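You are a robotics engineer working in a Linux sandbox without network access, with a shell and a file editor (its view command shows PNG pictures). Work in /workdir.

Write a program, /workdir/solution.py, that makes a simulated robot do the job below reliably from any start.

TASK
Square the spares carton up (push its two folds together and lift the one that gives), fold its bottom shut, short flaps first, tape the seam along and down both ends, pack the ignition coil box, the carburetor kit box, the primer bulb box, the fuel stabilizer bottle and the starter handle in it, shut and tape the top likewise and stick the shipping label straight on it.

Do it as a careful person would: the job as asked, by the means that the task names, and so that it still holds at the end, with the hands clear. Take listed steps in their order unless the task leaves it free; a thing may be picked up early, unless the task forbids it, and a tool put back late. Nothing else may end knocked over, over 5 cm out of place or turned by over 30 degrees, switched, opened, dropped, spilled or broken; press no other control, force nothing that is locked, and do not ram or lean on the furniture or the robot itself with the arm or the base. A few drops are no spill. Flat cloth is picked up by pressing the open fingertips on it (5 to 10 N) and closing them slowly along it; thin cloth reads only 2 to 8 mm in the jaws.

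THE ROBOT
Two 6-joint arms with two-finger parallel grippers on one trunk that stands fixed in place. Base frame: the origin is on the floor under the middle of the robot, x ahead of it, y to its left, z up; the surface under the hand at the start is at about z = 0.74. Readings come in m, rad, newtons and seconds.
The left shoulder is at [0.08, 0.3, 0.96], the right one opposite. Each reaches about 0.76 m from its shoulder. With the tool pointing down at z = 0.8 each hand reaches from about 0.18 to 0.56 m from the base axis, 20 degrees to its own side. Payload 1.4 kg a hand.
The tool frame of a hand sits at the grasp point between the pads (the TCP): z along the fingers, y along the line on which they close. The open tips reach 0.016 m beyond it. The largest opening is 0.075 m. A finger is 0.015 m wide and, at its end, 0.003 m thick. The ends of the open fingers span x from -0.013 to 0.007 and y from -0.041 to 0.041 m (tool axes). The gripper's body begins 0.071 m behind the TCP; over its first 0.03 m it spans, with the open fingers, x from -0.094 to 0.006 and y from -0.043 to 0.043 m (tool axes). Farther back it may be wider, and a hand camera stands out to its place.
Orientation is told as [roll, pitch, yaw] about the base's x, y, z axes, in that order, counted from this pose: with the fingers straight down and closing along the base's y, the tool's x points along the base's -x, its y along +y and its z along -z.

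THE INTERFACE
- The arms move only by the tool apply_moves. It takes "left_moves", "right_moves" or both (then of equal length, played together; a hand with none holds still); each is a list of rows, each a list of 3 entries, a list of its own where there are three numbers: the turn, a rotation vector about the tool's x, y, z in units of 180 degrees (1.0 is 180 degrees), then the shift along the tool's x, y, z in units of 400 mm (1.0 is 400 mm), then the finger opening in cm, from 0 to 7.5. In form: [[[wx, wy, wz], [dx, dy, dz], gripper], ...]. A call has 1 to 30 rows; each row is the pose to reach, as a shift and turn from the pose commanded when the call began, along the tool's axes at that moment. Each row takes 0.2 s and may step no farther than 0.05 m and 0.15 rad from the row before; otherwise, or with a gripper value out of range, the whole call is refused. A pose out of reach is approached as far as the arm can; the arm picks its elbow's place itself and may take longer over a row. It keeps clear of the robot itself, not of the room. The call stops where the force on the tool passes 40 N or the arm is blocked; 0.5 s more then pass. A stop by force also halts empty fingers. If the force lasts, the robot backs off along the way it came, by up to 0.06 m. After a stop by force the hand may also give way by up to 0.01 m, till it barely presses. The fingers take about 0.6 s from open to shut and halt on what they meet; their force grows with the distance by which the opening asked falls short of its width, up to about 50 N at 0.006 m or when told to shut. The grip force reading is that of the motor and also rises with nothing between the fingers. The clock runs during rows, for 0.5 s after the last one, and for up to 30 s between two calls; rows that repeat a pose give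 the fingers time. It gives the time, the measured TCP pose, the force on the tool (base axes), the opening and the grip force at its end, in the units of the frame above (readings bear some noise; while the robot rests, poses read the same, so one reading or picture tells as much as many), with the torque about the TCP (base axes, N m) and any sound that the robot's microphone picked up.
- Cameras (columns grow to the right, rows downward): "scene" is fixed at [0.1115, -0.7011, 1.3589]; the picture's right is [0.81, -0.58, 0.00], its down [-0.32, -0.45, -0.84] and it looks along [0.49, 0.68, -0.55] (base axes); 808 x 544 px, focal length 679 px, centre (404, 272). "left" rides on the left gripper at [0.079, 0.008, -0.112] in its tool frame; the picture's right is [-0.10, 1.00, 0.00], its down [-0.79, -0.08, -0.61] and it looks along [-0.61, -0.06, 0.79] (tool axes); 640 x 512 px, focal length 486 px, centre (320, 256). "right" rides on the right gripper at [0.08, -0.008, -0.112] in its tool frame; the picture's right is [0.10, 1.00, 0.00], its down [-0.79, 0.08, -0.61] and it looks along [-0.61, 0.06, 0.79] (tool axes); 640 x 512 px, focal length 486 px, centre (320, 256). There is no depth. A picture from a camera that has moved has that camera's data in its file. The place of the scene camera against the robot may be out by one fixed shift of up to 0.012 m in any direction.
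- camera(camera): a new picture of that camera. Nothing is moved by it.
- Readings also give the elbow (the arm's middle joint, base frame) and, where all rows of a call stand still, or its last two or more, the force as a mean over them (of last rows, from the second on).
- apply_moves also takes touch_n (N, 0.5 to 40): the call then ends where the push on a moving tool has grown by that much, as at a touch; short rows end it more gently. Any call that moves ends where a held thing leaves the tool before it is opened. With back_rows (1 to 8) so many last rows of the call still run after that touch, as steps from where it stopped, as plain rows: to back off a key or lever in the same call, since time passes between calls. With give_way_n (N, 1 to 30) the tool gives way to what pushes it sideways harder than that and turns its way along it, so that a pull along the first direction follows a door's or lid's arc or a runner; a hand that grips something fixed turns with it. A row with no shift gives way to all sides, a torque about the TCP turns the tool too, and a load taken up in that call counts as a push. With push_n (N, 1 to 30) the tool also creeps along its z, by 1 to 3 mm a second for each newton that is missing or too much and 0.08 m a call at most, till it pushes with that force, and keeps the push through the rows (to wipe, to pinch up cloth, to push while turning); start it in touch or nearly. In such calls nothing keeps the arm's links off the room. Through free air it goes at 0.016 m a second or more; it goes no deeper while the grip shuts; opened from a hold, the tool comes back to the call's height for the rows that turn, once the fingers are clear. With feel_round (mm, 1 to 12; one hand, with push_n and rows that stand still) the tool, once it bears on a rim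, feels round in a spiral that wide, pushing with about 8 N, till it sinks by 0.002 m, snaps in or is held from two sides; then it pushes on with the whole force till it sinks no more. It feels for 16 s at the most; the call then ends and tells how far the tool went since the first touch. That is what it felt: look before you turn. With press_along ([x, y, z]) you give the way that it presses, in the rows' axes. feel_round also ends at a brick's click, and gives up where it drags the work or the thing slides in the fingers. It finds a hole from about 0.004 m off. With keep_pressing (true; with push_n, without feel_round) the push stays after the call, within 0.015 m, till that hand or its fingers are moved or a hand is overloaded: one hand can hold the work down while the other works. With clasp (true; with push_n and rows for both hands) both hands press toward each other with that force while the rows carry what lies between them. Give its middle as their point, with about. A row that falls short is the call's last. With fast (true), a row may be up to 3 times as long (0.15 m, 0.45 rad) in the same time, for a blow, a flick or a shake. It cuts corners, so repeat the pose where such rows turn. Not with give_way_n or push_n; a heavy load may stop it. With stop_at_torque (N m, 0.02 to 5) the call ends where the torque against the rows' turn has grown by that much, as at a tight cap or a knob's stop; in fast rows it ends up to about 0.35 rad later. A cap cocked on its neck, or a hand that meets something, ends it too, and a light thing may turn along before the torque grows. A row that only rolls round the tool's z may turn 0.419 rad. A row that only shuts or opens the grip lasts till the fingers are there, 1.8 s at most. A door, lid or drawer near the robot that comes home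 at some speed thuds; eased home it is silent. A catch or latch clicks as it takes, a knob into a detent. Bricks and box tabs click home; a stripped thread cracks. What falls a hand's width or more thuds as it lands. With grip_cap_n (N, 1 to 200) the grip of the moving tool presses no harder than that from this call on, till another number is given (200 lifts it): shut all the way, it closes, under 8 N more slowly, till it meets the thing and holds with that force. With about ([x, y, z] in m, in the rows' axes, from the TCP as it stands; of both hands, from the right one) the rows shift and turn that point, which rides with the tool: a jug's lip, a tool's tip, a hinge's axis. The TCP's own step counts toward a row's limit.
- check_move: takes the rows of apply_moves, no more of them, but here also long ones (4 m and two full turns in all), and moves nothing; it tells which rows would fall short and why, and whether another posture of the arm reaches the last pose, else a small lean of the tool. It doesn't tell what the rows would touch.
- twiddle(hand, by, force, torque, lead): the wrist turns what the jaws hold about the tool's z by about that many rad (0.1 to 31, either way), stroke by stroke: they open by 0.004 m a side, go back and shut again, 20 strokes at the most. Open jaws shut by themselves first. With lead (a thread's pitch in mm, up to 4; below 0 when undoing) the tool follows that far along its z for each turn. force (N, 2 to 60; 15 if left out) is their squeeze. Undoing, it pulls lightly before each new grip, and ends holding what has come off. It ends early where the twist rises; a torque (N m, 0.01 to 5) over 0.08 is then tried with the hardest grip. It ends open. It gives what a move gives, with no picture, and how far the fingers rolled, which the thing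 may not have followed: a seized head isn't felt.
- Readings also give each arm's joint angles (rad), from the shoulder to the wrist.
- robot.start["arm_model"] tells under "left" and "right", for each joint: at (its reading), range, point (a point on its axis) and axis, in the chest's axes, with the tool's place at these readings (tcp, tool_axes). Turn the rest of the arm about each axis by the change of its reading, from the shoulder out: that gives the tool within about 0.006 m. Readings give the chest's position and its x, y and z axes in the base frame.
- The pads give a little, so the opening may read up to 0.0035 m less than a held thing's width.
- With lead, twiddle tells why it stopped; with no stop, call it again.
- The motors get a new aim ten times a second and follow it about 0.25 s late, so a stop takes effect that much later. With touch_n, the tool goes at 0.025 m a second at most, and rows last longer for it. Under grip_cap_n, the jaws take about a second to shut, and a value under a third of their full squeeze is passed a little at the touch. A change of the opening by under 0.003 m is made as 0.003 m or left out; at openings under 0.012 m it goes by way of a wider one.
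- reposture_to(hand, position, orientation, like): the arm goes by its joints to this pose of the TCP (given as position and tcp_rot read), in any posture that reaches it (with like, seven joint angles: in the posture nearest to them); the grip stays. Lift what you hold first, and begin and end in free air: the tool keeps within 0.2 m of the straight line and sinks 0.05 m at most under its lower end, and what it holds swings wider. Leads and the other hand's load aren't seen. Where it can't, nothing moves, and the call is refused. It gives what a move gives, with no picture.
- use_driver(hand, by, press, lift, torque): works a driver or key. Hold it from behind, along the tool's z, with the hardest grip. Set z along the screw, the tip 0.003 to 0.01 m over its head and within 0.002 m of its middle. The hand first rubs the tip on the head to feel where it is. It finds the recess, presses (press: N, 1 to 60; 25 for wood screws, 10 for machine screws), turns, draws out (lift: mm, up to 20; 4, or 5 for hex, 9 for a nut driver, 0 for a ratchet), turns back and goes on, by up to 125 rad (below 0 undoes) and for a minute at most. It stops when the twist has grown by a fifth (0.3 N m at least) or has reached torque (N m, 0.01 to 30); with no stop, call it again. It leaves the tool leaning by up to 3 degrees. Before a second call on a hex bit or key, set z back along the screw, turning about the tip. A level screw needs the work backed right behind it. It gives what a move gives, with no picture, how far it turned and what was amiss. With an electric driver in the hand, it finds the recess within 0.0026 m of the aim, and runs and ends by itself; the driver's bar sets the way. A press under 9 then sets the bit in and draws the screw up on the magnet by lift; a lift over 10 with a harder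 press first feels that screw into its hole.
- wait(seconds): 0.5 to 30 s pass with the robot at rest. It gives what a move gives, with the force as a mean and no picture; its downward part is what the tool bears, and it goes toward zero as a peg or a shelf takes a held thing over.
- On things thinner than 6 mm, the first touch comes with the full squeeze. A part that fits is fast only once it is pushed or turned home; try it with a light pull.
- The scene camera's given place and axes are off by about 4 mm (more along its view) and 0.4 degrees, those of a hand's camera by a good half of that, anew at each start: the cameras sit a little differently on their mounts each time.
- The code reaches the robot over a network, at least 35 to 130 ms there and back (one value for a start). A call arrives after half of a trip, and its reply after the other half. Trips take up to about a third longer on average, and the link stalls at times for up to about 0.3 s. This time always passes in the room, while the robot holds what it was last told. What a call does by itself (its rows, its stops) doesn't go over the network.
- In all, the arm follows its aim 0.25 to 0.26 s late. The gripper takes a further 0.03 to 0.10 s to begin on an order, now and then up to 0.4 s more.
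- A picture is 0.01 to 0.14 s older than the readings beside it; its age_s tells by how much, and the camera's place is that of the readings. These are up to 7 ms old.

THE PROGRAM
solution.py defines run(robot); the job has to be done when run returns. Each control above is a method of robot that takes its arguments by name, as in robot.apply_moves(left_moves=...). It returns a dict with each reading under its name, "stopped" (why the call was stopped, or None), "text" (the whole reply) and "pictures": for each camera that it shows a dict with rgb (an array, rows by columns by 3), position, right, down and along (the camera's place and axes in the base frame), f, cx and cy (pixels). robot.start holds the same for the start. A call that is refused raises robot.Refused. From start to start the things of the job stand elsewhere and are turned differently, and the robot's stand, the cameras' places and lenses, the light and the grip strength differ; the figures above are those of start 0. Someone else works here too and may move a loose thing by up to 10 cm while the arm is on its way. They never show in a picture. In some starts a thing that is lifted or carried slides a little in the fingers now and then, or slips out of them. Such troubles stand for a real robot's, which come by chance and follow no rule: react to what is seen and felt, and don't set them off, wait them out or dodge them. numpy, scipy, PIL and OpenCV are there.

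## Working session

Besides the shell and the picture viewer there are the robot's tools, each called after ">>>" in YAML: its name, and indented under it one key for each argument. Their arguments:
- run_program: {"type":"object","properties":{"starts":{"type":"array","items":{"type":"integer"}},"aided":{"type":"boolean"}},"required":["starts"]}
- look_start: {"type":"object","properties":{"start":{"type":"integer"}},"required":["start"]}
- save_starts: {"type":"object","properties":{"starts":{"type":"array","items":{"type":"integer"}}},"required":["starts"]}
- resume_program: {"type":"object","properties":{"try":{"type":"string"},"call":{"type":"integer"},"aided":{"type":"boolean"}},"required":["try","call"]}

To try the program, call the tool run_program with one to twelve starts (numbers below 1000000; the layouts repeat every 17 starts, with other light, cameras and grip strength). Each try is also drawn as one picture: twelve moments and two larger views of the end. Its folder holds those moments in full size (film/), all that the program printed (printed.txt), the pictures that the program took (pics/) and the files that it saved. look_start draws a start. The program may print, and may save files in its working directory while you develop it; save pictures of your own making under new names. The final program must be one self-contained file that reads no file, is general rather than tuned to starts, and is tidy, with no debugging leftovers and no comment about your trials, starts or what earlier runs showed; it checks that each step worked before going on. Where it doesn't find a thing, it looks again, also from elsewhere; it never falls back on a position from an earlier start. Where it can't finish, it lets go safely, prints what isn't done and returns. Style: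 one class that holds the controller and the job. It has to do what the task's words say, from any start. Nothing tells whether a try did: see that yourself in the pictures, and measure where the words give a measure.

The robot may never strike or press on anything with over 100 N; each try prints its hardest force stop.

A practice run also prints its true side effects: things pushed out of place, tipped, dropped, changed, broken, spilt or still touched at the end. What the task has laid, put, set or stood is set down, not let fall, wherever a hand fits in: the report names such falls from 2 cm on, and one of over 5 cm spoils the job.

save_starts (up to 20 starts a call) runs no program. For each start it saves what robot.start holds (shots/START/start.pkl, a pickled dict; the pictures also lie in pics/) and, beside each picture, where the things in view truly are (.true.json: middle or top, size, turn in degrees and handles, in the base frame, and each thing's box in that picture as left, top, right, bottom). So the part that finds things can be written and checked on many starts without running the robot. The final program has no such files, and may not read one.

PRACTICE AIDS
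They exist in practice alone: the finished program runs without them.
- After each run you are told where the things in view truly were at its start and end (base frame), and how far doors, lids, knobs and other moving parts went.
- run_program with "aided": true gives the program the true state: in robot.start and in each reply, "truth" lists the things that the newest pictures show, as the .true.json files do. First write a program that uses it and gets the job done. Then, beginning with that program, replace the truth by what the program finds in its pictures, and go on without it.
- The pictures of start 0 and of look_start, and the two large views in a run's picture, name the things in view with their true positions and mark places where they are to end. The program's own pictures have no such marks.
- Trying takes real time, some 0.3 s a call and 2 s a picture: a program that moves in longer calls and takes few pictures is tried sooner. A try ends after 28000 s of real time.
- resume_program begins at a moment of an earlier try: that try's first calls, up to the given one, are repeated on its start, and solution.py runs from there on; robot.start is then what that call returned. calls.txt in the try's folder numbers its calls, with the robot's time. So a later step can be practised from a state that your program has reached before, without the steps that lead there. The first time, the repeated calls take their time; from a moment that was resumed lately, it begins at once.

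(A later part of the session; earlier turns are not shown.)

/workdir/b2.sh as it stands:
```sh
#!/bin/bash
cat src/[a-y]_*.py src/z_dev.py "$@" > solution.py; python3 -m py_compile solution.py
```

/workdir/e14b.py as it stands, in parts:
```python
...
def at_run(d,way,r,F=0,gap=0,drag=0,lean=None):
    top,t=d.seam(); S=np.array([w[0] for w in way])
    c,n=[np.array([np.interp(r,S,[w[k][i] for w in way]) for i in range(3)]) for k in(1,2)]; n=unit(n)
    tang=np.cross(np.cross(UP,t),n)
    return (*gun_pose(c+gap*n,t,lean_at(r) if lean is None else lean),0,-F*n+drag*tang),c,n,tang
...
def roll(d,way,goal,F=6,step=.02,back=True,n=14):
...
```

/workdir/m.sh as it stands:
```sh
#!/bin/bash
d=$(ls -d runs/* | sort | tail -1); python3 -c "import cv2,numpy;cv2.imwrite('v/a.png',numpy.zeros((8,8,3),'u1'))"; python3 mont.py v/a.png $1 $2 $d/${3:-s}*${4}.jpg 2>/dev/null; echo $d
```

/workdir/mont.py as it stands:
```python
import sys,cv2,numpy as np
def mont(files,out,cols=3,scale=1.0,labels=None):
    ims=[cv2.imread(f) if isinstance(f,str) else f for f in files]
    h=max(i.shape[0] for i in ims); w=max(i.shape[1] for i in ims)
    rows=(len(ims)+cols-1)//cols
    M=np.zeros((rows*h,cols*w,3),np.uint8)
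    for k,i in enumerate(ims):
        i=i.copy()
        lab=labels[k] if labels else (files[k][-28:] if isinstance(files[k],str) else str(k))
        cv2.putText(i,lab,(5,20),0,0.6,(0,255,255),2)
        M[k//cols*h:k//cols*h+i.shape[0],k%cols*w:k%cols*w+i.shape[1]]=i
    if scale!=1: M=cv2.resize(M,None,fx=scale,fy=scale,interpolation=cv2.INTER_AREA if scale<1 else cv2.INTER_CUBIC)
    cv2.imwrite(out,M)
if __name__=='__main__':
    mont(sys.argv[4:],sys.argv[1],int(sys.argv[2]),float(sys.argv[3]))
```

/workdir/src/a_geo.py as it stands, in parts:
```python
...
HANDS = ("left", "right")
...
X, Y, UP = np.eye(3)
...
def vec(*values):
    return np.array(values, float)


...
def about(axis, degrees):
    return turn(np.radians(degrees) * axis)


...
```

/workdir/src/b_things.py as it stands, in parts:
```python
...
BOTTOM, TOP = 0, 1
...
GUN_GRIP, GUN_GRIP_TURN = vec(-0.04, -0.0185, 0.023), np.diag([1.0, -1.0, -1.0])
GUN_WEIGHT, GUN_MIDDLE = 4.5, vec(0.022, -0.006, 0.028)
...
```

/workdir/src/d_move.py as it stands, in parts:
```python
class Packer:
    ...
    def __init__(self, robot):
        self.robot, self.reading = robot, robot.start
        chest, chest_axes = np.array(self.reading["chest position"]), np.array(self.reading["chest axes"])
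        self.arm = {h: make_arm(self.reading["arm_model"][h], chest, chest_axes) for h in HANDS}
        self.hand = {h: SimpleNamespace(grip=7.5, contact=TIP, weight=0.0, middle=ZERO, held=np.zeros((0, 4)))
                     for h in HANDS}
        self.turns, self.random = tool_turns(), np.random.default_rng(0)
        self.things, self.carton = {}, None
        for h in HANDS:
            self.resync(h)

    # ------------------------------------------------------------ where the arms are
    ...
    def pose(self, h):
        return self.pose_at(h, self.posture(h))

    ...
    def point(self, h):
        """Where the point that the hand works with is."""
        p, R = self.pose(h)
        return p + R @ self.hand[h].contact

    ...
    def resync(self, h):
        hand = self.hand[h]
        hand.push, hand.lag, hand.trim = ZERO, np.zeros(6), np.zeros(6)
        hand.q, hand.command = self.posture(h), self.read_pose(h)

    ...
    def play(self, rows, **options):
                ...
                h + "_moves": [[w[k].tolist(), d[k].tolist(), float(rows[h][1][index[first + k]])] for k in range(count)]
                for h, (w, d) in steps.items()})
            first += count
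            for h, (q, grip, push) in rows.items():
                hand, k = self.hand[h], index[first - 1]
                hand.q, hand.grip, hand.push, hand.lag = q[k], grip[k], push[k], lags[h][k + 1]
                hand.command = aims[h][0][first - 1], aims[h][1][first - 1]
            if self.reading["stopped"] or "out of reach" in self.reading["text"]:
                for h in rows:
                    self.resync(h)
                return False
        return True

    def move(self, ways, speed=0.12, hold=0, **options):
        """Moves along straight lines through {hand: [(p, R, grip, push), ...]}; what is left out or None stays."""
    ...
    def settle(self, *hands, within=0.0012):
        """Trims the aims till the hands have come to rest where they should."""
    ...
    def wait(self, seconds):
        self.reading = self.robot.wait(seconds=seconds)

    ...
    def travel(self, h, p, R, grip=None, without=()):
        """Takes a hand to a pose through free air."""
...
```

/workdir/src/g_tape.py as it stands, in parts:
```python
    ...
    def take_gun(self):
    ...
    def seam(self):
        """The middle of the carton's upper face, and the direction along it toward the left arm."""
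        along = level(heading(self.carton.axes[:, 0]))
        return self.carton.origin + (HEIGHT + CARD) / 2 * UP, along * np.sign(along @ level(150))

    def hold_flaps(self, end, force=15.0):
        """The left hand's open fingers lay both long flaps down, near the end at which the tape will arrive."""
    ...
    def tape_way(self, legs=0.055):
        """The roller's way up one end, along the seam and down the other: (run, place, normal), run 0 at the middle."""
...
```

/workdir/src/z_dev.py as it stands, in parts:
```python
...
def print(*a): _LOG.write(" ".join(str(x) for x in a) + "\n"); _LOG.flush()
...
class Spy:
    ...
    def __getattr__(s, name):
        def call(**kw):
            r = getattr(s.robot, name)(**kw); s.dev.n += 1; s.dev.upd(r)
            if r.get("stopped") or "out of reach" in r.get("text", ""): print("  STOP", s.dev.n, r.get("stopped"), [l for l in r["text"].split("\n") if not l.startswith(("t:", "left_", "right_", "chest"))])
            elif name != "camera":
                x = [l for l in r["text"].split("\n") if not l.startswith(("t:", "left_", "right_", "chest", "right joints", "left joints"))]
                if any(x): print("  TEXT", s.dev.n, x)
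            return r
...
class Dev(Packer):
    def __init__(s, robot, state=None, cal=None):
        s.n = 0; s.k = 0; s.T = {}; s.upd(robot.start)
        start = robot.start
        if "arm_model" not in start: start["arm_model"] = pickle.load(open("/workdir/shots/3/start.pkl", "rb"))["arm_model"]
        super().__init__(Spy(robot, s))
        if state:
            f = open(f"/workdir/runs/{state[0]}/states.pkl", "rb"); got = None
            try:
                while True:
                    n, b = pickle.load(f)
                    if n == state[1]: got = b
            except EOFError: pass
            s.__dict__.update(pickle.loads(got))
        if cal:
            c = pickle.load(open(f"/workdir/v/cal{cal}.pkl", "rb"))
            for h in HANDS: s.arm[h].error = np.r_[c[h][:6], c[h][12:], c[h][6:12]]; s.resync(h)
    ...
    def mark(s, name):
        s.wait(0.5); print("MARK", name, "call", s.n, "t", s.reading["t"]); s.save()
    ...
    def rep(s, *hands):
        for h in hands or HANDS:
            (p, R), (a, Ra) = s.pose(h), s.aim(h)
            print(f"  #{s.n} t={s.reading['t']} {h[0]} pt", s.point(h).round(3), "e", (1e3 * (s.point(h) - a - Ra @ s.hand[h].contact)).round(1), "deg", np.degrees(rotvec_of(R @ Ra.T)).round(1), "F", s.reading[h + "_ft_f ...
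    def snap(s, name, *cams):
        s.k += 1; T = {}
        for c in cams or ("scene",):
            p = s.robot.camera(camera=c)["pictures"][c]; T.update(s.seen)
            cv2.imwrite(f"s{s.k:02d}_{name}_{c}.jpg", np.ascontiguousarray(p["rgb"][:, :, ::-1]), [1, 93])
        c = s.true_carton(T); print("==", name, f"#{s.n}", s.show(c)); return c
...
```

>>> resume_program:
  try: "026_start3"
  call: 177
  aided: true

```text
start 3: the program ran to its end; ended at 254 s after 18 calls; force stops 0; side effects: spares carton back bottom is still touched; spares carton front bottom is still touched; picture: runs/027_start3/film.png
truly, at the start (base frame, m): spares carton middle [0.357, 0.124, 0.742], turned -76.0 degrees; ignition coil box middle [0.568, 0.298, 0.758], turned -24.0 degrees; spares carton inside top [0.316, 0.114, 0.818], turned -76.0 degrees; carburetor kit box middle [0.275, 0.443, 0.752], turned 23.0 degrees; primer bulb box middle [0.443, 0.494, 0.756], turned -74.0 degrees; fuel stabilizer bottle middle [0.397, 0.355, 0.753], turned -61.0 degrees; starter handle middle [0.289, 0.322, 0.75], turned -93.0 degrees; shipping label middle [0.549, -0.338, 0.815], turned -63.0 degrees; spares carton back bottom flap middle [0.308, -0.042, 0.751], turned to 0.0 degrees (shut 90.0, open 0.0); spares carton right bottom flap middle [0.319, -0.071, 0.744], turned to -0.0 degrees (shut 90.0, open 0.0); spares carton front bottom flap middle [0.273, 0.103, 0.742], turned to 0.0 degrees (shut 90.0, open 0.0); spares carton back wall middle [0.392, -0.022, 0.751], turned to 178.0 degrees (shut 90.0, open 0.0); spares carton left bottom flap middle [0.27, 0.134, 0.748], turned to 0.0 degrees (shut 90.0, open 0.0); spares carton right wall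 middle [0.399, -0.052, 0.744], turned to 2.0 degrees (shut 90.0, open 0.0); spares carton left wall middle [0.35, 0.153, 0.748], turned to 2.0 degrees (shut 90.0, open 0.0); spares carton back top flap middle [0.476, -0.002, 0.751], turned to 0.0 degrees (shut 90.0, open 0.0)
truly, at the end (base frame, m): spares carton middle [0.385, -0.106, 0.864], turned -33.0 degrees; ignition coil box middle [0.568, 0.298, 0.758], turned -24.0 degrees; spares carton inside top [0.427, -0.042, 0.906], turned -33.0 degrees; primer bulb box middle [0.443, 0.494, 0.756], turned -74.0 degrees; shipping label middle [0.549, -0.338, 0.815], turned -63.0 degrees; spares carton left bottom flap middle [0.372, -0.007, 0.908], turned to 91.1 degrees (shut 90.0, open 0.0); spares carton left wall middle [0.341, 0.015, 0.864], turned to 87.4 degrees (shut 90.0, open 0.0); spares carton front bottom flap middle [0.405, -0.076, 0.924], turned to 71.5 degrees (shut 90.0, open 0.0); spares carton back bottom flap middle [0.455, -0.012, 0.923], turned to 73.3 degrees (shut 90.0, open 0.0); spares carton back wall middle [0.475, 0.019, 0.864], turned to 92.6 degrees (shut 90.0, open 0.0); spares carton right bottom flap middle [0.488, -0.08, 0.906], turned to 93.3 degrees (shut 90.0, open 0.0); spares carton left top flap middle [0.342, 0.015, 0.782], turned to 1.0 degrees (shut 90.0, open 0.0); spares carton front top flap middle [0.386, -0.105, 0.778], turned to 1.3 degrees (shut 90.0, open 0.0); spares carton right wall middle [0.519, -0.102, 0.864], turned to 87.4 degrees (shut 90.0, open 0.0); spares carton right top flap middle [0.519, -0.103, 0.782], turned to 0.2 degrees (shut 90.0, open 0.0); leaflet middle [0.759, 0.044, 0.873], turned -93.0 degrees
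truly, parts that move: spares carton back bottom flap turns from 90 (shut) to 0 (open) degrees: 0 at the start, 0 to 90.5 on the way, 73.3 at the end; spares carton right bottom flap turns from 90 (shut) to 0 (open) degrees: -0 at the start, -0 to 93.7 on the way, 93.3 at the end; spares carton front bottom flap turns from 90 (shut) to 0 (open) degrees: 0 at the start, 0 to 90.5 on the way, 71.5 at the end; spares carton back wall turns from 90 (shut) to 0 (open) degrees: 178 at the start, 87.6 to 178 on the way, 92.6 at the end; spares carton left bottom flap turns from 90 (shut) to 0 (open) degrees: 0 at the start, 0 to 92.6 on the way, 91.1 at the end; spares carton right wall turns from 90 (shut) to 0 (open) degrees: 2 at the start, 2 to 92.4 on the way, 87.4 at the end; spares carton left wall turns from 90 (shut) to 0 (open) degrees: 2 at the start, 2 to 92.4 on the way, 87.4 at the end; spares carton back top flap turns from 90 (shut) to 0 (open) degrees: 0 at the start, 0 to 0 on the way, 0 at the end
```

```bash
cd /workdir; ./m.sh 3 0.7; cat $(ls -d runs/* | tail -1)/log.txt | cut -c1-270
```

```text
runs/027_start3
[-0.183 -0.134 -0.123 -0.113 -0.102  0.102  0.113  0.123  0.134  0.183]
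  STOP 178 stopped in row 5 (right hand): the held thing left the tool; the commanded pose is now the measured one ["right joints allow a turn about the tool's z of: [0.873, -3.142]", 'stopped in row 5 (right hand): the held thing left the tool; the commanded pose is no
== pre #183 at [ 0.42  -0.036  0.864] x -33.7 z [ 0.  0. -1.] skew 87 bot [80 93 81 91] top [? ? ? 1]
  #184 t=243.8 l pt [0.364 0.001 0.937] e [ 7.4 -9.1 20.4] deg [-2.8 -3.1  0.4] F [-0.7, 0.5, 3.0] w 0.0416
  #184 t=243.8 r pt [ 0.51  -0.099  0.853] e [-0.8 -2.6 -5.6] deg [-0.1  1.1  0.2] F [1.3, -0.1, -0.5] w 0.0
  #185 t=245.6 l pt [ 0.372 -0.004  0.943] e [ 14.6 -14.3  26.8] deg [-4.4 -4.7  0.7] F [-1.6, 0.9, 1.4] w 0.0412
  #185 t=245.6 r pt [ 0.439 -0.072  0.849] e [-71.4  23.6  -9.9] deg [ 3.3 13.4  5.9] F [1.3, 0.6, -0.4] w 0.0
== t0 #186 at [ 0.427 -0.041  0.864] x -33.4 z [-0.  0. -1.] skew 87 bot [73 93 75 91] top [1 ? ? 1]
MARK t0 call 187 t 246.7
  #187 run -0.183 off n -72.5 side 20.2 lean 18 Fn 1.0 drag -4.3 Fside 1.2 left e [ 18. -16.  23.] 0.0
  #188 run -0.046 off n -58.3 side 21.1 lean 18 Fn 3.3 drag 0.9 Fside 1.2 left e [ 21. -19.  26.] 0.0
== t1 #189 at [ 0.427 -0.042  0.864] x -33.3 z [ 0.  0. -1.] skew 87 bot [70 93 72 91] top [1 ? ? 1]
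  #189 run -0.046 off n -58.3 side 21.1 lean 18 Fn 3.3 drag 0.9 Fside 1.2 left e [ 21. -19.  26.] 0.0
== t2 #191 at [ 0.427 -0.042  0.864] x -33.3 z [ 0.  0. -1.] skew 87 bot [70 93 72 91] top [1 ? ? 1]
  #191 run -0.046 off n -58.3 side 21.1 lean 18 Fn 3.3 drag 0.9 Fside 1.2 left e [ 21. -19.  26.] 0.0
  #192 run -0.007 off n -59.2 side 41.4 lean -13 Fn 4.0 drag 0.9 Fside 0.3 left e [ 19. -17.  25.] 0.0
== t3 #194 at [ 0.427 -0.042  0.864] x -33.4 z [ 0.  0. -1.] skew 87 bot [71 93 73 91] top [1 0 ? 1]
MARK half call 195 t 253.9
dict_keys(['spares carton', 'ignition coil box', 'spares carton inside', 'carburetor kit box', 'primer bulb box', 'fuel stabilizer bottle', 'starter handle', 'shipping label', 'spares carton back bottom flap', 'spares carton right bottom flap', 'spares carton front bott
```

View /workdir/v/a.png

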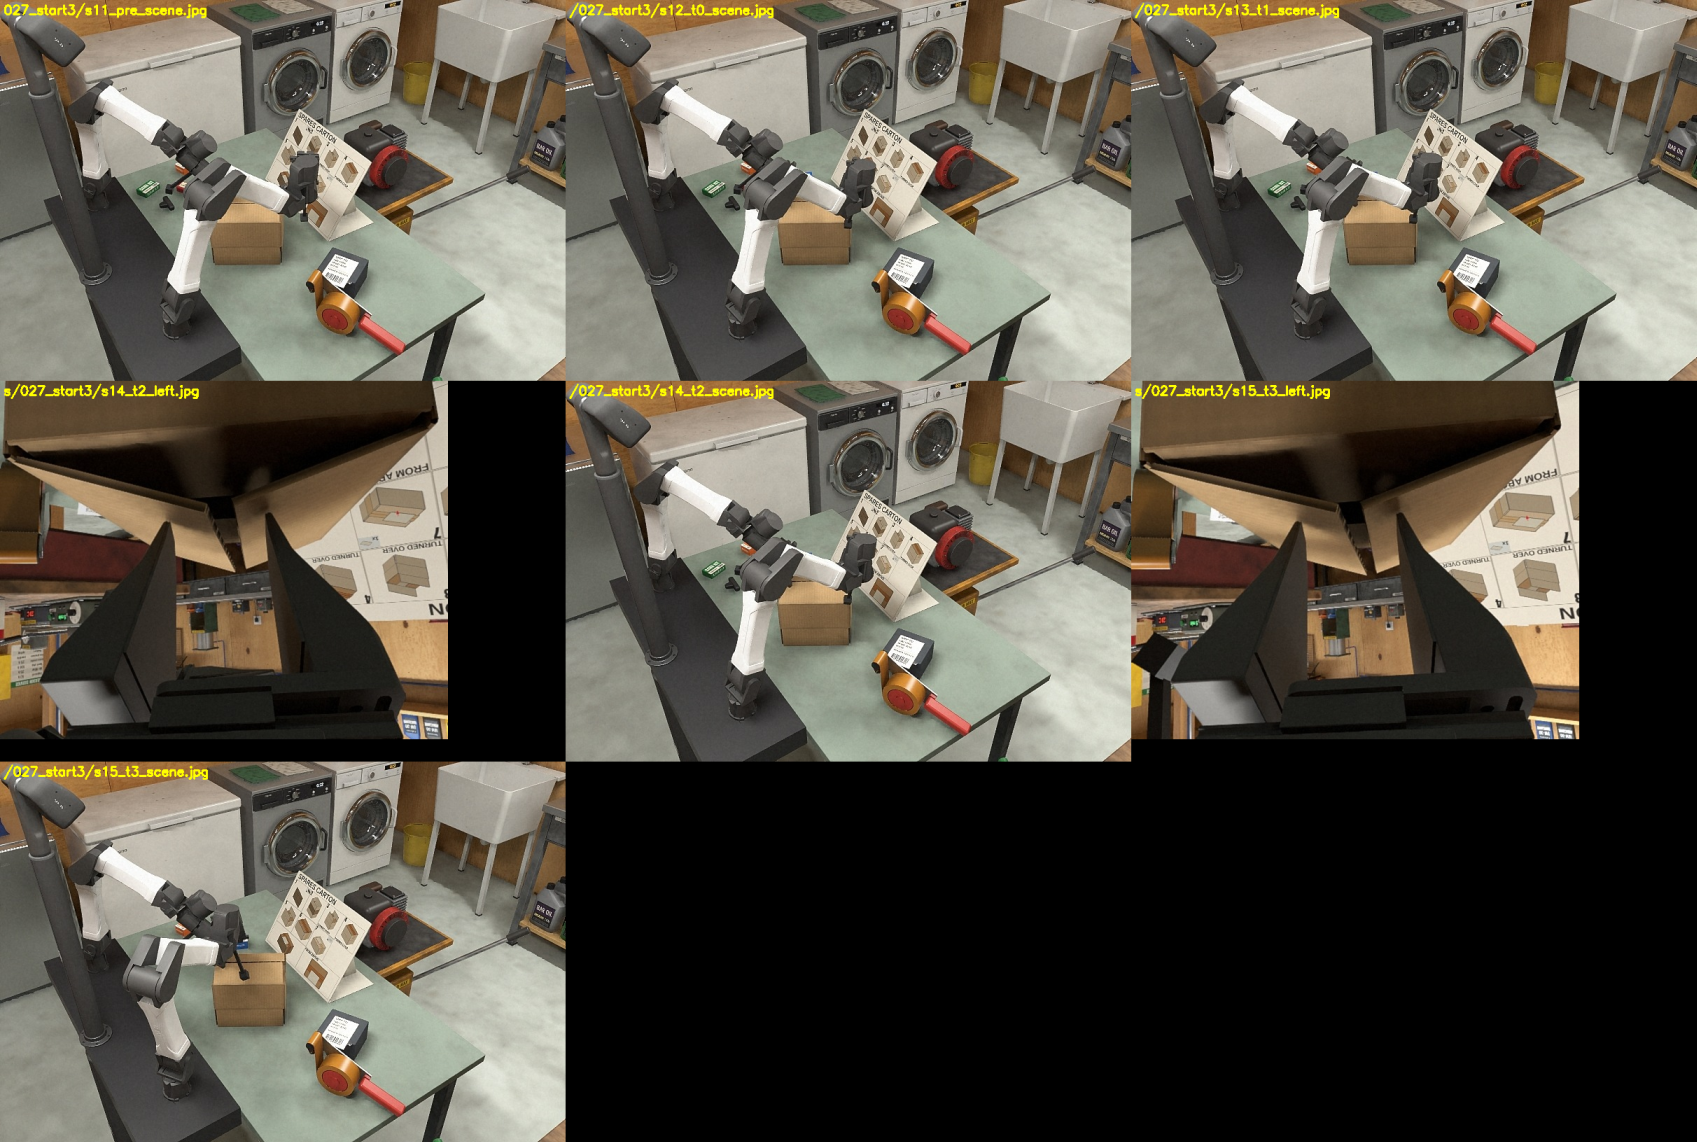

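```bash
cd /workdir; cat e10.py | head -30; grep -n "GRIP\|def gun" lib.py; cat runs/019_start3/log.txt | cut -c1-200; tail -25 runs/027_start3/calls.txt | cut -c1-200; python3 mont.py v/a.png 3 0.8 runs/019_start3/s02_lift_right.jpg runs/019_start3/s03_lift2_right.jpg runs/019_start3/s04_upright_right.jpg runs/026_start3/s08*.jpg runs/026_start3/s09*.jpg runs/019_start3/s04_upright_scene.jpg
```

```text
def run(robot):
    d=Dev(robot,3)
    o=V(.403,-.347,.74); G=Rz(92); p=o+G@GRIP; R=G@RG
    d.go(right=[(V(.3,-.2,.98),R0),(p+.1*UP,R,4.5)],left=(V(.33,.25,.9),R0,0),v=.045,hold=2)
    d.go(right=(p,R),v=.015,hold=2); d.snap('pre',['right'])
    d.go(right=(p,R,0),hold=5)
    d.go(right=(p+.03*UP,R),v=.006,hold=3); d.snap('lift',['right','scene'])
    d.go(right=(p+.2*UP,R),v=.02,hold=3); d.snap('lift2',['right','scene']); print(d.T.get('red tape gun'))
    d.go(right=(p+.15*UP,R),v=.02,hold=3)
    d.go(right=(p+.2*UP,R),v=.02,hold=3)
    t=-X; k=gun(V(.46,0,.86),t,0)
    d.go(right=d.jpath('right',*k[:2]),hold=3); d.snap('upright',['right','scene']); print(d.T.get('red tape gun'))
    pv,Rv=view(d,'left',V(.44,0,.85),100,20,.3,180,0); print(pv,ik0(d.arm['left'],pv,Rv)[:2])
    d.mark('gun')
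217:ROLLER=V(.1425,-.048,.031); GRIP=V(-.04,-.0185,.023); RG=np.diag([1.,-1,-1])
218:def gun(c,t,gam,F=0*UP):
221:    return (c+G@(GRIP-ROLLER),G@RG,0,F)
223:    p,R=d.pose('right'); return p+R@RG.T@(ROLLER-GRIP)
 #1 t=4.8 l p [0.327 0.249 0.899] e [-2.5 -1.4 -1.4] deg [-0.2  0.3  0. ] F [0.1, 0.6, 0.5] T [-0.01, -0.01, 0.0] w 0.0 q [0.16 0.23 1.89 1.04 1.57 0.18]
 #1 t=4.8 r p [ 0.422 -0.389  0.864] e [-1.3 -2.2  0.8] deg [-0.4  0.2 -0.3] F [-0.6, 0.7, 0.1] T [0.0, 0.04, -0.02] w 0.045 q [-0.36  0.47  1.69  0.94  1.57  1.17]
 #2 t=7.2 r p [ 0.421 -0.388  0.763] e [-1.4 -2.1 -0. ] deg [-0.5  0.1 -0.4] F [-0.7, 0.4, -0.2] T [0.01, 0.02, 0.01] w 0.045 q [-0.36  0.66  1.84  0.6   1.57  1.17]
== pre #3 carton [0.357, 0.124, 0.742] -76.0 0  kw=178 fbf=0 ftf=0 lbf=0 ltf=0 lw=2
 #4 t=9.2 r p [ 0.422 -0.389  0.763] e [-1.1 -2.3 -0.4] deg [-0.5 -0.1 -0.4] F [1.0, -1.1, 2.6] T [0.01, 0.18, 0.12] w 0.0218 q [-0.36  0.66  1.84  0.59  1.57  1.17]
 #5 t=11.4 r p [ 0.42  -0.392  0.781] e [ -3.4  -5.3 -12.4] deg [-1.3  0.9 -0.6] F [-0.2, -0.5, -5.1] T [-0.26, -0.13, 0.0] w 0.0218 q [-0.37  0.62  1.82  0.66  1.59  1.17]
== lift #7 carton [0.357, 0.124, 0.742] -76.0 0  kw=178 fbf=0 ftf=0 lbf=0 ltf=0 lw=2
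 #8 t=14.5 r p [ 0.424 -0.394  0.95 ] e [  1.2  -7.2 -12.7] deg [-1.3  1.1 -0.7] F [-0.1, -0.2, -5.1] T [-0.27, -0.13, 0.02] w 0.0218 q [-0.37  0.43  1.4   1.29  1.59  1.17]
== lift2 #10 carton [0.357, 0.124, 0.742] -76.0 0  kw=178 fbf=0 ftf=0 lbf=0 ltf=0 lw=2
{'name': 'red tape gun', 'centre': [0.405, -0.352, 0.956], 'size': [0.307, 0.125, 0.058], 'yaw': 91.0, 'tilt': 1, 'foot_top_z': [0.923, 0.988], 'handles': [[0.424, -0.445, 0.957]]}
 #11 t=16.4 r p [ 0.421 -0.394  0.905] e [-2.2 -7.5 -7.7] deg [-2.   0.6 -0.7] F [0.9, -1.4, -3.2] T [-0.3, -0.11, -0.04] w 0.0218 q [-0.37  0.42  1.58  1.1   1.6   1.17]
 #12 t=18.2 r p [ 0.423 -0.395  0.951] e [ -0.3  -8.3 -12.5] deg [-1.8  1.2 -0.7] F [0.4, -0.1, -4.8] T [-0.29, -0.13, 0.0] w 0.0218 q [-0.37  0.42  1.4   1.28  1.6   1.17]
 #14 t=28.6 r p [0.487 0.009 1.02 ] e [ -2.1   0.7 -22.3] deg [-1.7  4.8 -0.5] F [-0.1, 0.3, -4.5] T [0.0, 0.07, -0.04] w 0.0218 q [ 0.33  0.48  1.78 -0.66  0.34 -0.01]
== upright #16 carton [0.357, 0.124, 0.742] -76.0 0  ktf=0 fbf=0 ftf=0 lbf=0 ltf=0 lw=2 rtf=0
{'name': 'red tape gun', 'centre': [0.496, 0.004, 0.977], 'size': [0.307, 0.125, 0.058], 'yaw': -151.0, 'tilt': 87, 'foot_top_z': [0.818, 1.136], 'handles': [[0.486, 0.008, 1.072]]}
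[0.4136 0.1528 0.9001] (array([[ 0.2882,  0.241 ,  1.9057,  0.646 ,  1.1103, -1.0034]]), array([[2.7313, 1.7769, 1.1486, 0.8898, 1.0754, 1.0561]]))
MARK gun call 17
171 222.6 s camera
172 224.3 s apply_moves
173 226.3 s apply_moves
174 230.7 s apply_moves
175 230.8 s camera
176 230.8 s camera
177 231.9 s wait
178 234.1 s apply_moves
179 239.5 s apply_moves
180 240.5 s apply_moves
181 241.4 s apply_moves
182 242.4 s apply_moves
183 242.4 s camera
184 243.8 s apply_moves
185 245.6 s apply_moves
186 245.7 s camera
187 246.7 s wait
188 248.1 s apply_moves
189 248.2 s camera
190 248.2 s camera
191 248.3 s camera
192 252.7 s apply_moves
193 252.8 s camera
194 252.8 s camera
195 253.9 s wait
```

View /workdir/v/a.png

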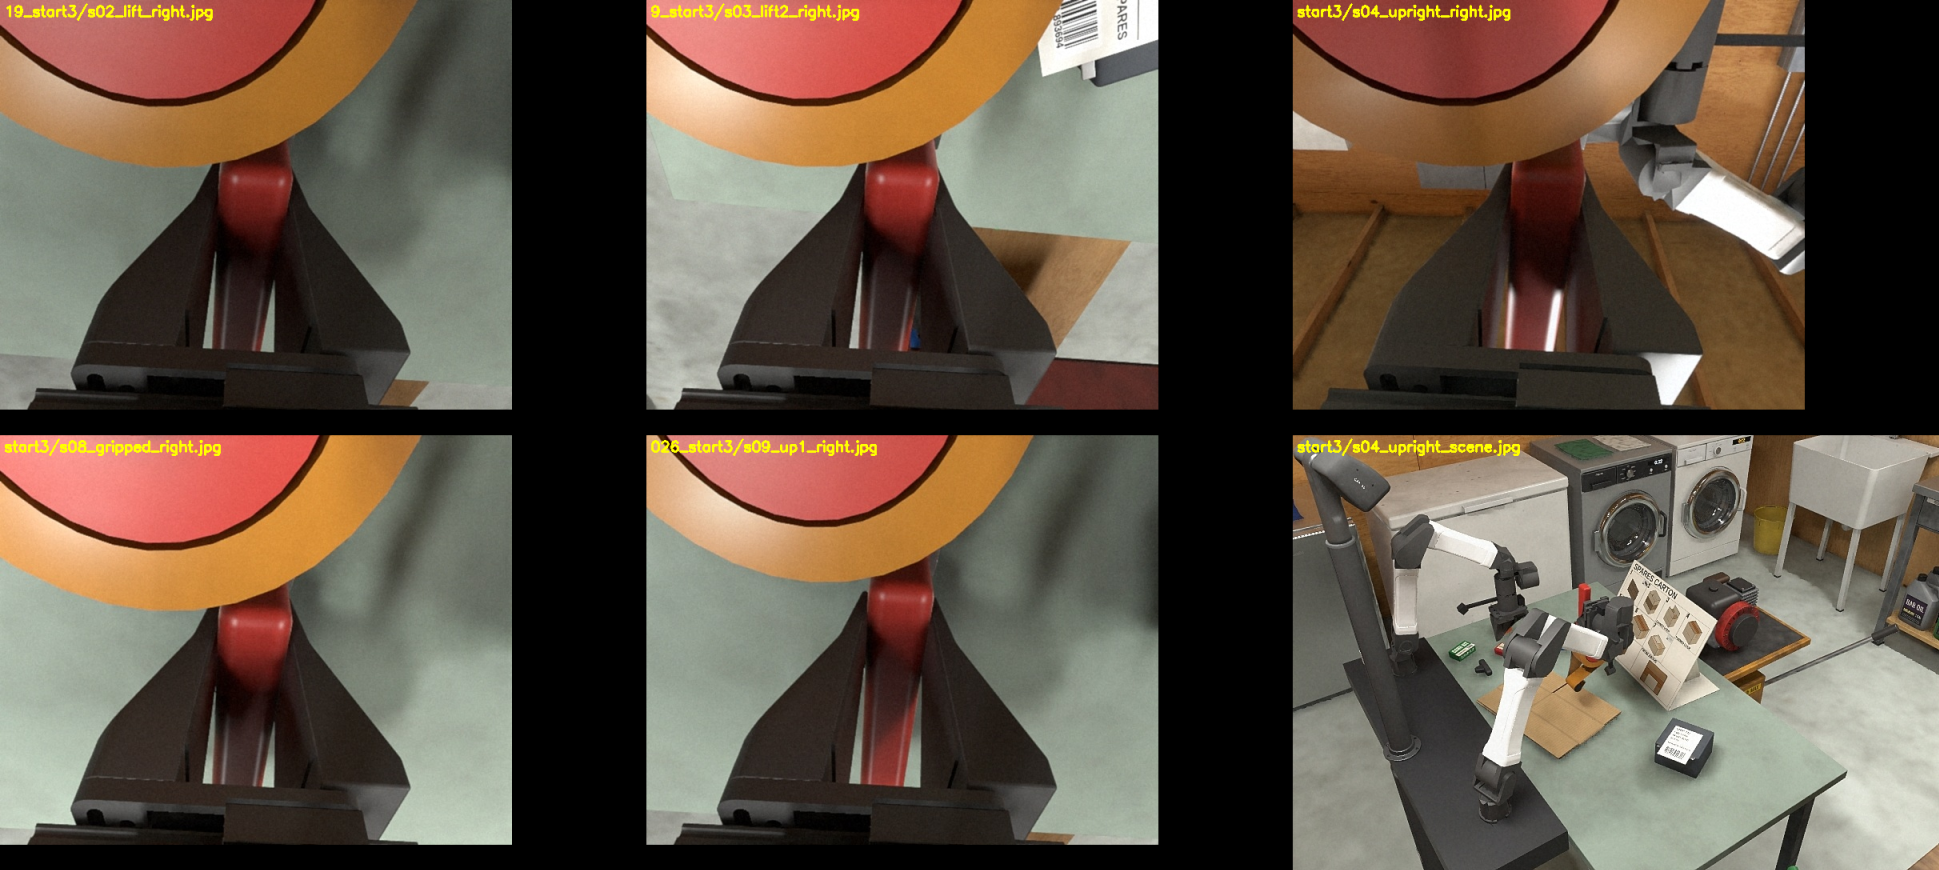

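```bash
cd /workdir; grep -n "grip_cap" *.py | grep -v solution | head; python3 - <<'E'
s=open('src/d_move.py').read()
s=s.replace('''                for h in rows:
                    self.resync(h)
                return False''','''                for h in HANDS:
                    self.resync(h)
                return False''')
open('src/d_move.py','w').write(s)
s=open('src/z_dev.py').read()
s=s.replace('''"w", s.reading[h + "_width"])''','''"w", s.reading[h + "_width"], s.reading[h + "_grasp_force"])''')
s=s.replace('''print("  STOP", s.dev.n, r.get("stopped"), [l for l in r["text"].split("\\n") if not l.startswith(("t:", "left_", "right_", "chest"))])''','''print("  STOP", s.dev.n, [l for l in r["text"].split("\\n") if not l.startswith(("t:", "left_", "right_", "chest", "right joints", "left joints"))])''')
open('src/z_dev.py','w').write(s)
E
cat > e15.py <<'E'
def run(robot):
    d=Dev(robot,state=('026_start3',161)); hand=d.hand['right']; o,G=vec(.403,-.347,.74),about(UP,92)
    def g(name):
        d.snap(name,'right','scene'); t=d.seen.get('red tape gun'); d.rep('right')
        if t: print('   gun',t['centre'],t['yaw'],t['tilt'],t['foot_top_z'],'tcp',d.pose('right')[0].round(3))
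        return t
    p,R=o+G@GUN_GRIP,G@GUN_GRIP_TURN
    d.travel('right',p+.07*UP,R,5.)
    for k in range(3):
        p,R=o+G@GUN_GRIP,G@GUN_GRIP_TURN
        d.move({'right':[(p+.02*UP,R),(p,)]},speed=.06,hold=1); d.settle('right')
        d.move({'right':[(None,None,0)]},hold=4); g('grip')
        if k!=1: hand.weight,hand.middle=GUN_WEIGHT,(GUN_MIDDLE-GUN_GRIP)@GUN_GRIP_TURN
        d.move({'right':[(p+.01*UP,)]},speed=.03); d.rep('right')
        d.move({'right':[(p+.04*UP,)]},speed=.03); g('up'); d.wait(6); g('later')
        hand.weight=0; d.move({'right':[(p+.015*UP,),(p,)]},speed=.03,hold=2); d.move({'right':[(None,None,5)]},hold=2); d.move({'right':[(p+.06*UP,)]}); t=g('down')
        if t: o,G=vec(*t['centre'][:2],.74),about(UP,t['yaw'])
E
./b2.sh e15.py
```

```text
(no output)
```

>>> resume_program:
  try: "026_start3"
  call: 161
  aided: true

```text
start 3: the program ran to its end; ended at 277 s after 54 calls; force stops 0; side effects: none; picture: runs/028_start3/film.png
truly, at the start (base frame, m): spares carton middle [0.357, 0.124, 0.742], turned -76.0 degrees; ignition coil box middle [0.568, 0.298, 0.758], turned -24.0 degrees; spares carton inside top [0.316, 0.114, 0.818], turned -76.0 degrees; carburetor kit box middle [0.275, 0.443, 0.752], turned 23.0 degrees; primer bulb box middle [0.443, 0.494, 0.756], turned -74.0 degrees; fuel stabilizer bottle middle [0.397, 0.355, 0.753], turned -61.0 degrees; starter handle middle [0.289, 0.322, 0.75], turned -93.0 degrees; shipping label middle [0.549, -0.338, 0.815], turned -63.0 degrees; spares carton back bottom flap middle [0.308, -0.042, 0.751], turned to 0.0 degrees (shut 90.0, open 0.0); spares carton right bottom flap middle [0.319, -0.071, 0.744], turned to -0.0 degrees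 (shut 90.0, open 0.0); spares carton front bottom flap middle [0.273, 0.103, 0.742], turned to 0.0 degrees (shut 90.0, open 0.0); spares carton back wall middle [0.392, -0.022, 0.751], turned to 178.0 degrees (shut 90.0, open 0.0); spares carton left bottom flap middle [0.27, 0.134, 0.748], turned to 0.0 degrees (shut 90.0, open 0.0); spares carton right wall middle [0.399, -0.052, 0.744], turned to 2.0 degrees (shut 90.0, open 0.0); spares carton left wall middle [0.35, 0.153, 0.748], turned to 2.0 degrees (shut 90.0, open 0.0); spares carton back top flap middle [0.476, -0.002, 0.751], turned to 0.0 degrees (shut 90.0, open 0.0)
truly, at the end (base frame, m): spares carton middle [0.369, -0.092, 0.864], turned -35.0 degrees; ignition coil box middle [0.568, 0.298, 0.758], turned -24.0 degrees; carburetor kit box middle [0.275, 0.443, 0.752], turned 23.0 degrees; primer bulb box middle [0.443, 0.494, 0.756], turned -74.0 degrees; fuel stabilizer bottle middle [0.397, 0.355, 0.753], turned -61.0 degrees; starter handle middle [0.289, 0.322, 0.75], turned -93.0 degrees; shipping label middle [0.549, -0.338, 0.815], turned -63.0 degrees; spares carton back bottom flap middle [0.444, 0.006, 0.935], turned to 52.8 degrees (shut 90.0, open 0.0); red tape gun middle [0.408, -0.353, 0.769], turned 91.0 degrees; spares carton back wall middle [0.461, 0.031, 0.864], turned to 92.3 degrees (shut 90.0, open 0.0); spares carton left bottom flap middle [0.358, 0.008, 0.908], turned to 91.1 degrees (shut 90.0, open 0.0); spares carton front bottom flap middle [0.386, -0.067, 0.935], turned to 53.2 degrees (shut 90.0, open 0.0); spares carton left wall middle [0.328, 0.031, 0.864], turned to 87.7 degrees (shut 90.0, open 0.0); label feeder middle [0.572, -0.326, 0.777], turned -63.0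 degrees; spares carton right wall middle [0.503, -0.091, 0.864], turned to 87.7 degrees (shut 90.0, open 0.0); spares carton left top flap middle [0.328, 0.03, 0.782], turned to 1.0 degrees (shut 90.0, open 0.0)
truly, parts that move: spares carton back bottom flap turns from 90 (shut) to 0 (open) degrees: 0 at the start, 0 to 90.5 on the way, 52.8 at the end; spares carton right bottom flap turns from 90 (shut) to 0 (open) degrees: -0 at the start, -0 to 93.7 on the way, 93.3 at the end; spares carton front bottom flap turns from 90 (shut) to 0 (open) degrees: 0 at the start, 0 to 90.5 on the way, 53.2 at the end; spares carton back wall turns from 90 (shut) to 0 (open) degrees: 178 at the start, 87.6 to 178 on the way, 92.3 at the end; spares carton left bottom flap turns from 90 (shut) to 0 (open) degrees: 0 at the start, 0 to 92.6 on the way, 91.1 at the end; spares carton right wall turns from 90 (shut) to 0 (open) degrees: 2 at the start, 2 to 92.4 on the way, 87.7 at the end; spares carton left wall turns from 90 (shut) to 0 (open) degrees: 2 at the start, 2 to 92.4 on the way, 87.7 at the end; spares carton back top flap turns from 90 (shut) to 0 (open) degrees: 0 at the start, 0 to 0 on the way, 0 at the end
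```

```bash
cd /workdir; ./m.sh 4 0.5 s right; cat $(ls -d runs/* | tail -1)/log.txt | grep -v "^==" | cut -c1-270
```

```text
runs/028_start3
  #170 t=221.5 r pt [ 0.423 -0.39   0.746] e [-0.4 -0.3 -1.2] deg [-0.1  0.2  0.1] F [-1.6, -1.0, -0.4] w 0.022 51.8
   gun [0.403, -0.346, 0.769] 92.0 0 [0.74, 0.799] tcp [ 0.423 -0.387  0.762]
  #171 t=222.6 r pt [ 0.422 -0.389  0.754] e [-1.3  0.2 -3.1] deg [ 0.3  1.1 -0. ] F [0.6, -0.5, -5.2] w 0.022 52.4
  #174 t=224.4 r pt [ 0.425 -0.39   0.785] e [ 1.6 -0.8 -2. ] deg [ 0.1  0.8 -0. ] F [0.1, 0.5, -5.6] w 0.022 52.1
   gun [0.406, -0.347, 0.808] 92.0 0 [0.779, 0.837] tcp [ 0.425 -0.387  0.801]
  #177 t=231.1 r pt [ 0.425 -0.39   0.785] e [ 1.9 -1.  -1.8] deg [ 0.1  0.7 -0. ] F [0.0, 0.4, -5.1] w 0.022 52.0
   gun [0.407, -0.347, 0.808] 92.0 0 [0.779, 0.838] tcp [ 0.425 -0.387  0.801]
  #182 t=236.7 r pt [ 0.423 -0.391  0.806] e [ 0.1 -1.8 -1.2] deg [-0.3  0.8 -0. ] F [0.1, -0.3, -1.5] w 0.0499 0.1
   gun [0.405, -0.348, 0.769] 91.0 0 [0.74, 0.798] tcp [ 0.423 -0.388  0.822]
  #187 t=241.6 r pt [ 0.424 -0.392  0.747] e [ 0.1 -0.9 -0.5] deg [-0.2 -0.   0. ] F [0.4, 0.1, 3.0] w 0.022 52.0
   gun [0.405, -0.348, 0.769] 91.0 0 [0.74, 0.798] tcp [ 0.424 -0.388  0.763]
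  #188 t=242.7 r pt [ 0.423 -0.392  0.748] e [-0.9 -1.4 -8.6] deg [-0.4  0.4 -0.1] F [0.3, -0.5, -4.0] w 0.022 52.3
  #191 t=244.5 r pt [ 0.423 -0.392  0.773] e [ -1.3  -1.9 -13.7] deg [-0.7  0.5 -0.1] F [-0.2, 0.4, -5.6] w 0.022 51.8
   gun [0.405, -0.35, 0.793] 91.0 1 [0.762, 0.824] tcp [ 0.423 -0.389  0.789]
  #194 t=251.2 r pt [ 0.423 -0.394  0.774] e [ -0.9  -3.2 -13.4] deg [-0.9  0.5 -0.2] F [0.2, 0.1, -4.9] w 0.022 52.6
   gun [0.405, -0.351, 0.794] 91.0 1 [0.763, 0.825] tcp [ 0.423 -0.391  0.79 ]
  #199 t=257.2 r pt [ 0.424 -0.391  0.802] e [ 0.1 -0.  -4.9] deg [-0.1  0.3 -0.1] F [0.8, 0.6, -1.2] w 0.0499 0.0
   gun [0.407, -0.35, 0.769] 91.0 0 [0.74, 0.798] tcp [ 0.424 -0.388  0.818]
  #203 t=261.1 r pt [ 0.426 -0.392  0.748] e [0.1 0.4 0.7] deg [-0.  -0.3  0.3] F [0.4, -1.2, 3.4] w 0.022 52.0
   gun [0.407, -0.35, 0.769] 91.0 0 [0.74, 0.798] tcp [ 0.426 -0.389  0.764]
  #204 t=262.2 r pt [ 0.425 -0.39   0.751] e [-1.6  2.2 -5.7] deg [0.4 0.6 0.6] F [-0.1, 0.9, -4.4] w 0.022 52.4
  #207 t=264.0 r pt [ 0.426 -0.391  0.782] e [-0.5  1.7 -5.2] deg [0.4 0.4 0.4] F [0.0, 0.4, -5.0] w 0.022 52.3
   gun [0.409, -0.35, 0.803] 91.0 0 [0.774, 0.832] tcp [ 0.426 -0.388  0.798]
  #210 t=270.7 r pt [ 0.427 -0.391  0.783] e [ 0.3  1.4 -4.4] deg [0.3 0.3 0.6] F [0.9, 0.1, -4.6] w 0.022 52.4
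   gun [0.409, -0.351, 0.804] 91.0 0 [0.774, 0.833] tcp [ 0.427 -0.388  0.799]
  #215 t=276.7 r pt [ 0.426 -0.391  0.802] e [-0.6  1.4 -4.5] deg [0.2 0.3 0.5] F [-0.6, 0.0, -0.1] w 0.0499 0.0
   gun [0.408, -0.353, 0.769] 91.0 0 [0.74, 0.798] tcp [ 0.426 -0.388  0.818]
```

```bash
cd /workdir
cat > e14.py <<'E'
def run(robot):
    d=Dev(robot,state=('028_start3',215)); d.gun=vec(.408,-.353,.74),about(UP,91); d.things['gun']=[]
    d.take_gun(); d.snap('lift','scene'); t=d.seen.get('red tape gun'); print(t,d.pose('right')[0])
    if t and t['centre'][2]-d.pose('right')[0][2]<0: return
    d.hold_flaps(BOTTOM); d.rep('left'); d.carton=d.snap('held','scene','left'); d.mark('held')
    way=d.tape_way(); S=[w[0] for w in way]; print(np.round(S,3)); d.l0=d.point('left')
    d.travel('right',*at_run(d,way,S[0],0,.02)[0][:3]); d.settle('right'); d.snap('pre','scene','right'); d.mark('pre')
    if d.reading['right_width']<.01: return
    d.move({'right':[at_run(d,way,S[0])[0]]},speed=.03); d.rep()
    d.move({'right':[at_run(d,way,S[0],6)[0]],'left':[(None,None,None,-15*UP-4*d.seam()[1])]},speed=.03,hold=3); d.rep(); d.snap('t0','scene'); d.mark('t0')
    roll(d,way,S[1]); d.snap('t1','scene')
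    roll(d,way,-.08,step=.012); d.snap('t2','scene','left')
    roll(d,way,-.02); d.snap('t3','scene','left'); d.mark('half')
    print([k for k in d.T if 'tape' in k])
E
./b2.sh e14b.py e14.py
```

```text
(no output)
```

>>> resume_program:
  try: "028_start3"
  call: 215
  aided: true

```text
start 3: the program crashed; ended at 277 s after 0 calls; force stops 0; side effects: none; picture: runs/029_start3/film.png
truly, at the start (base frame, m): spares carton middle [0.357, 0.124, 0.742], turned -76.0 degrees; ignition coil box middle [0.568, 0.298, 0.758], turned -24.0 degrees; spares carton inside top [0.316, 0.114, 0.818], turned -76.0 degrees; carburetor kit box middle [0.275, 0.443, 0.752], turned 23.0 degrees; primer bulb box middle [0.443, 0.494, 0.756], turned -74.0 degrees; fuel stabilizer bottle middle [0.397, 0.355, 0.753], turned -61.0 degrees; starter handle middle [0.289, 0.322, 0.75], turned -93.0 degrees; shipping label middle [0.549, -0.338, 0.815], turned -63.0 degrees; spares carton back bottom flap middle [0.308, -0.042, 0.751], turned to 0.0 degrees (shut 90.0, open 0.0); spares carton right bottom flap middle [0.319, -0.071, 0.744], turned to -0.0 degrees (shut 90.0, open 0.0); spares carton front bottom flap middle [0.273, 0.103, 0.742], turned to 0.0 degrees (shut 90.0, open 0.0); spares carton back wall middle [0.392, -0.022, 0.751], turned to 178.0 degrees (shut 90.0, open 0.0); spares carton left bottom flap middle [0.27, 0.134, 0.748], turned to 0.0 degrees (shut 90.0, open 0.0); spares carton right wall middle [0.399, -0.052, 0.744], turned to 2.0 degrees (shut 90.0, open 0.0); spares carton left wall middle [0.35, 0.153, 0.748], turned to 2.0 degrees (shut 90.0, open 0.0); spares carton back top flap middle [0.476, -0.002, 0.751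], turned to 0.0 degrees (shut 90.0, open 0.0)
truly, at the end (base frame, m): spares carton middle [0.369, -0.092, 0.864], turned -35.0 degrees; ignition coil box middle [0.568, 0.298, 0.758], turned -24.0 degrees; carburetor kit box middle [0.275, 0.443, 0.752], turned 23.0 degrees; primer bulb box middle [0.443, 0.494, 0.756], turned -74.0 degrees; fuel stabilizer bottle middle [0.397, 0.355, 0.753], turned -61.0 degrees; starter handle middle [0.289, 0.322, 0.75], turned -93.0 degrees; shipping label middle [0.549, -0.338, 0.815], turned -63.0 degrees; spares carton back bottom flap middle [0.444, 0.006, 0.935], turned to 52.8 degrees (shut 90.0, open 0.0); red tape gun middle [0.408, -0.353, 0.769], turned 91.0 degrees; spares carton back wall middle [0.461, 0.031, 0.864], turned to 92.3 degrees (shut 90.0, open 0.0); spares carton left bottom flap middle [0.358, 0.008, 0.908], turned to 91.1 degrees (shut 90.0, open 0.0); spares carton front bottom flap middle [0.386, -0.067, 0.935], turned to 53.2 degrees (shut 90.0, open 0.0); spares carton right bottom flap middle [0.472, -0.068, 0.906], turned to 93.3 degrees (shut 90.0, open 0.0); label feeder middle [0.572, -0.326, 0.777], turned -63.0 degrees; spares carton right wall middle [0.503, -0.091, 0.864], turned to 87.7 degrees (shut 90.0, open 0.0); spares carton back top flap middle [0.462, 0.031, 0.778], turned to -0.3 degrees (shut 90.0, open 0.0)
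truly, parts that move: spares carton back bottom flap turns from 90 (shut) to 0 (open) degrees: 0 at the start, 0 to 52.8 on the way, 52.8 at the end; spares carton right bottom flap turns from 90 (shut) to 0 (open) degrees: -0 at the start, -0 to 93.3 on the way, 93.3 at the end; spares carton front bottom flap turns from 90 (shut) to 0 (open) degrees: 0 at the start, 0 to 53.2 on the way, 53.2 at the end; spares carton back wall turns from 90 (shut) to 0 (open) degrees: 178 at the start, 92.3 to 178 on the way, 92.3 at the end; spares carton left bottom flap turns from 90 (shut) to 0 (open) degrees: 0 at the start, 0 to 91.1 on the way, 91.1 at the end; spares carton right wall turns from 90 (shut) to 0 (open) degrees: 2 at the start, 2 to 87.7 on the way, 87.7 at the end; spares carton left wall turns from 90 (shut) to 0 (open) degrees: 2 at the start, 2 to 2 on the way, 2 at the end; spares carton back top flap turns from 90 (shut) to 0 (open) degrees: 0 at the start, -0.3 to 0 on the way, -0.3 at the end
Traceback (most recent call last):
  File "solution.py", line 853, in run
    d=Dev(robot,state=('028_start3',215)); d.gun=vec(.408,-.353,.74),about(UP,91); d.things['gun']=[]
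  File "solution.py", line 782, in __init__
    s.__dict__.update(pickle.loads(got))
                      ~~~~~~~~~~~~^^^^^
TypeError: a bytes-like object is required, not 'NoneType'
```

```bash
cd /workdir; ./m.sh 4 0.6; cat $(ls -d runs/* | tail -1)/log.txt | cut -c1-200
```

```text
runs/029_start3
```

View /workdir/v/a.png

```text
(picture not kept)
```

```bash
cd /workdir; sed -i 's/if n == state\[1\]: got = b/if n <= state[1]: got = b/; s/            s.__dict__.update(pickle.loads(got))/            s.__dict__.update(pickle.loads(got)); s.n = state[1]/' src/z_dev.py; ./b2.sh e14b.py e14.py
```

```text
(no output)
```

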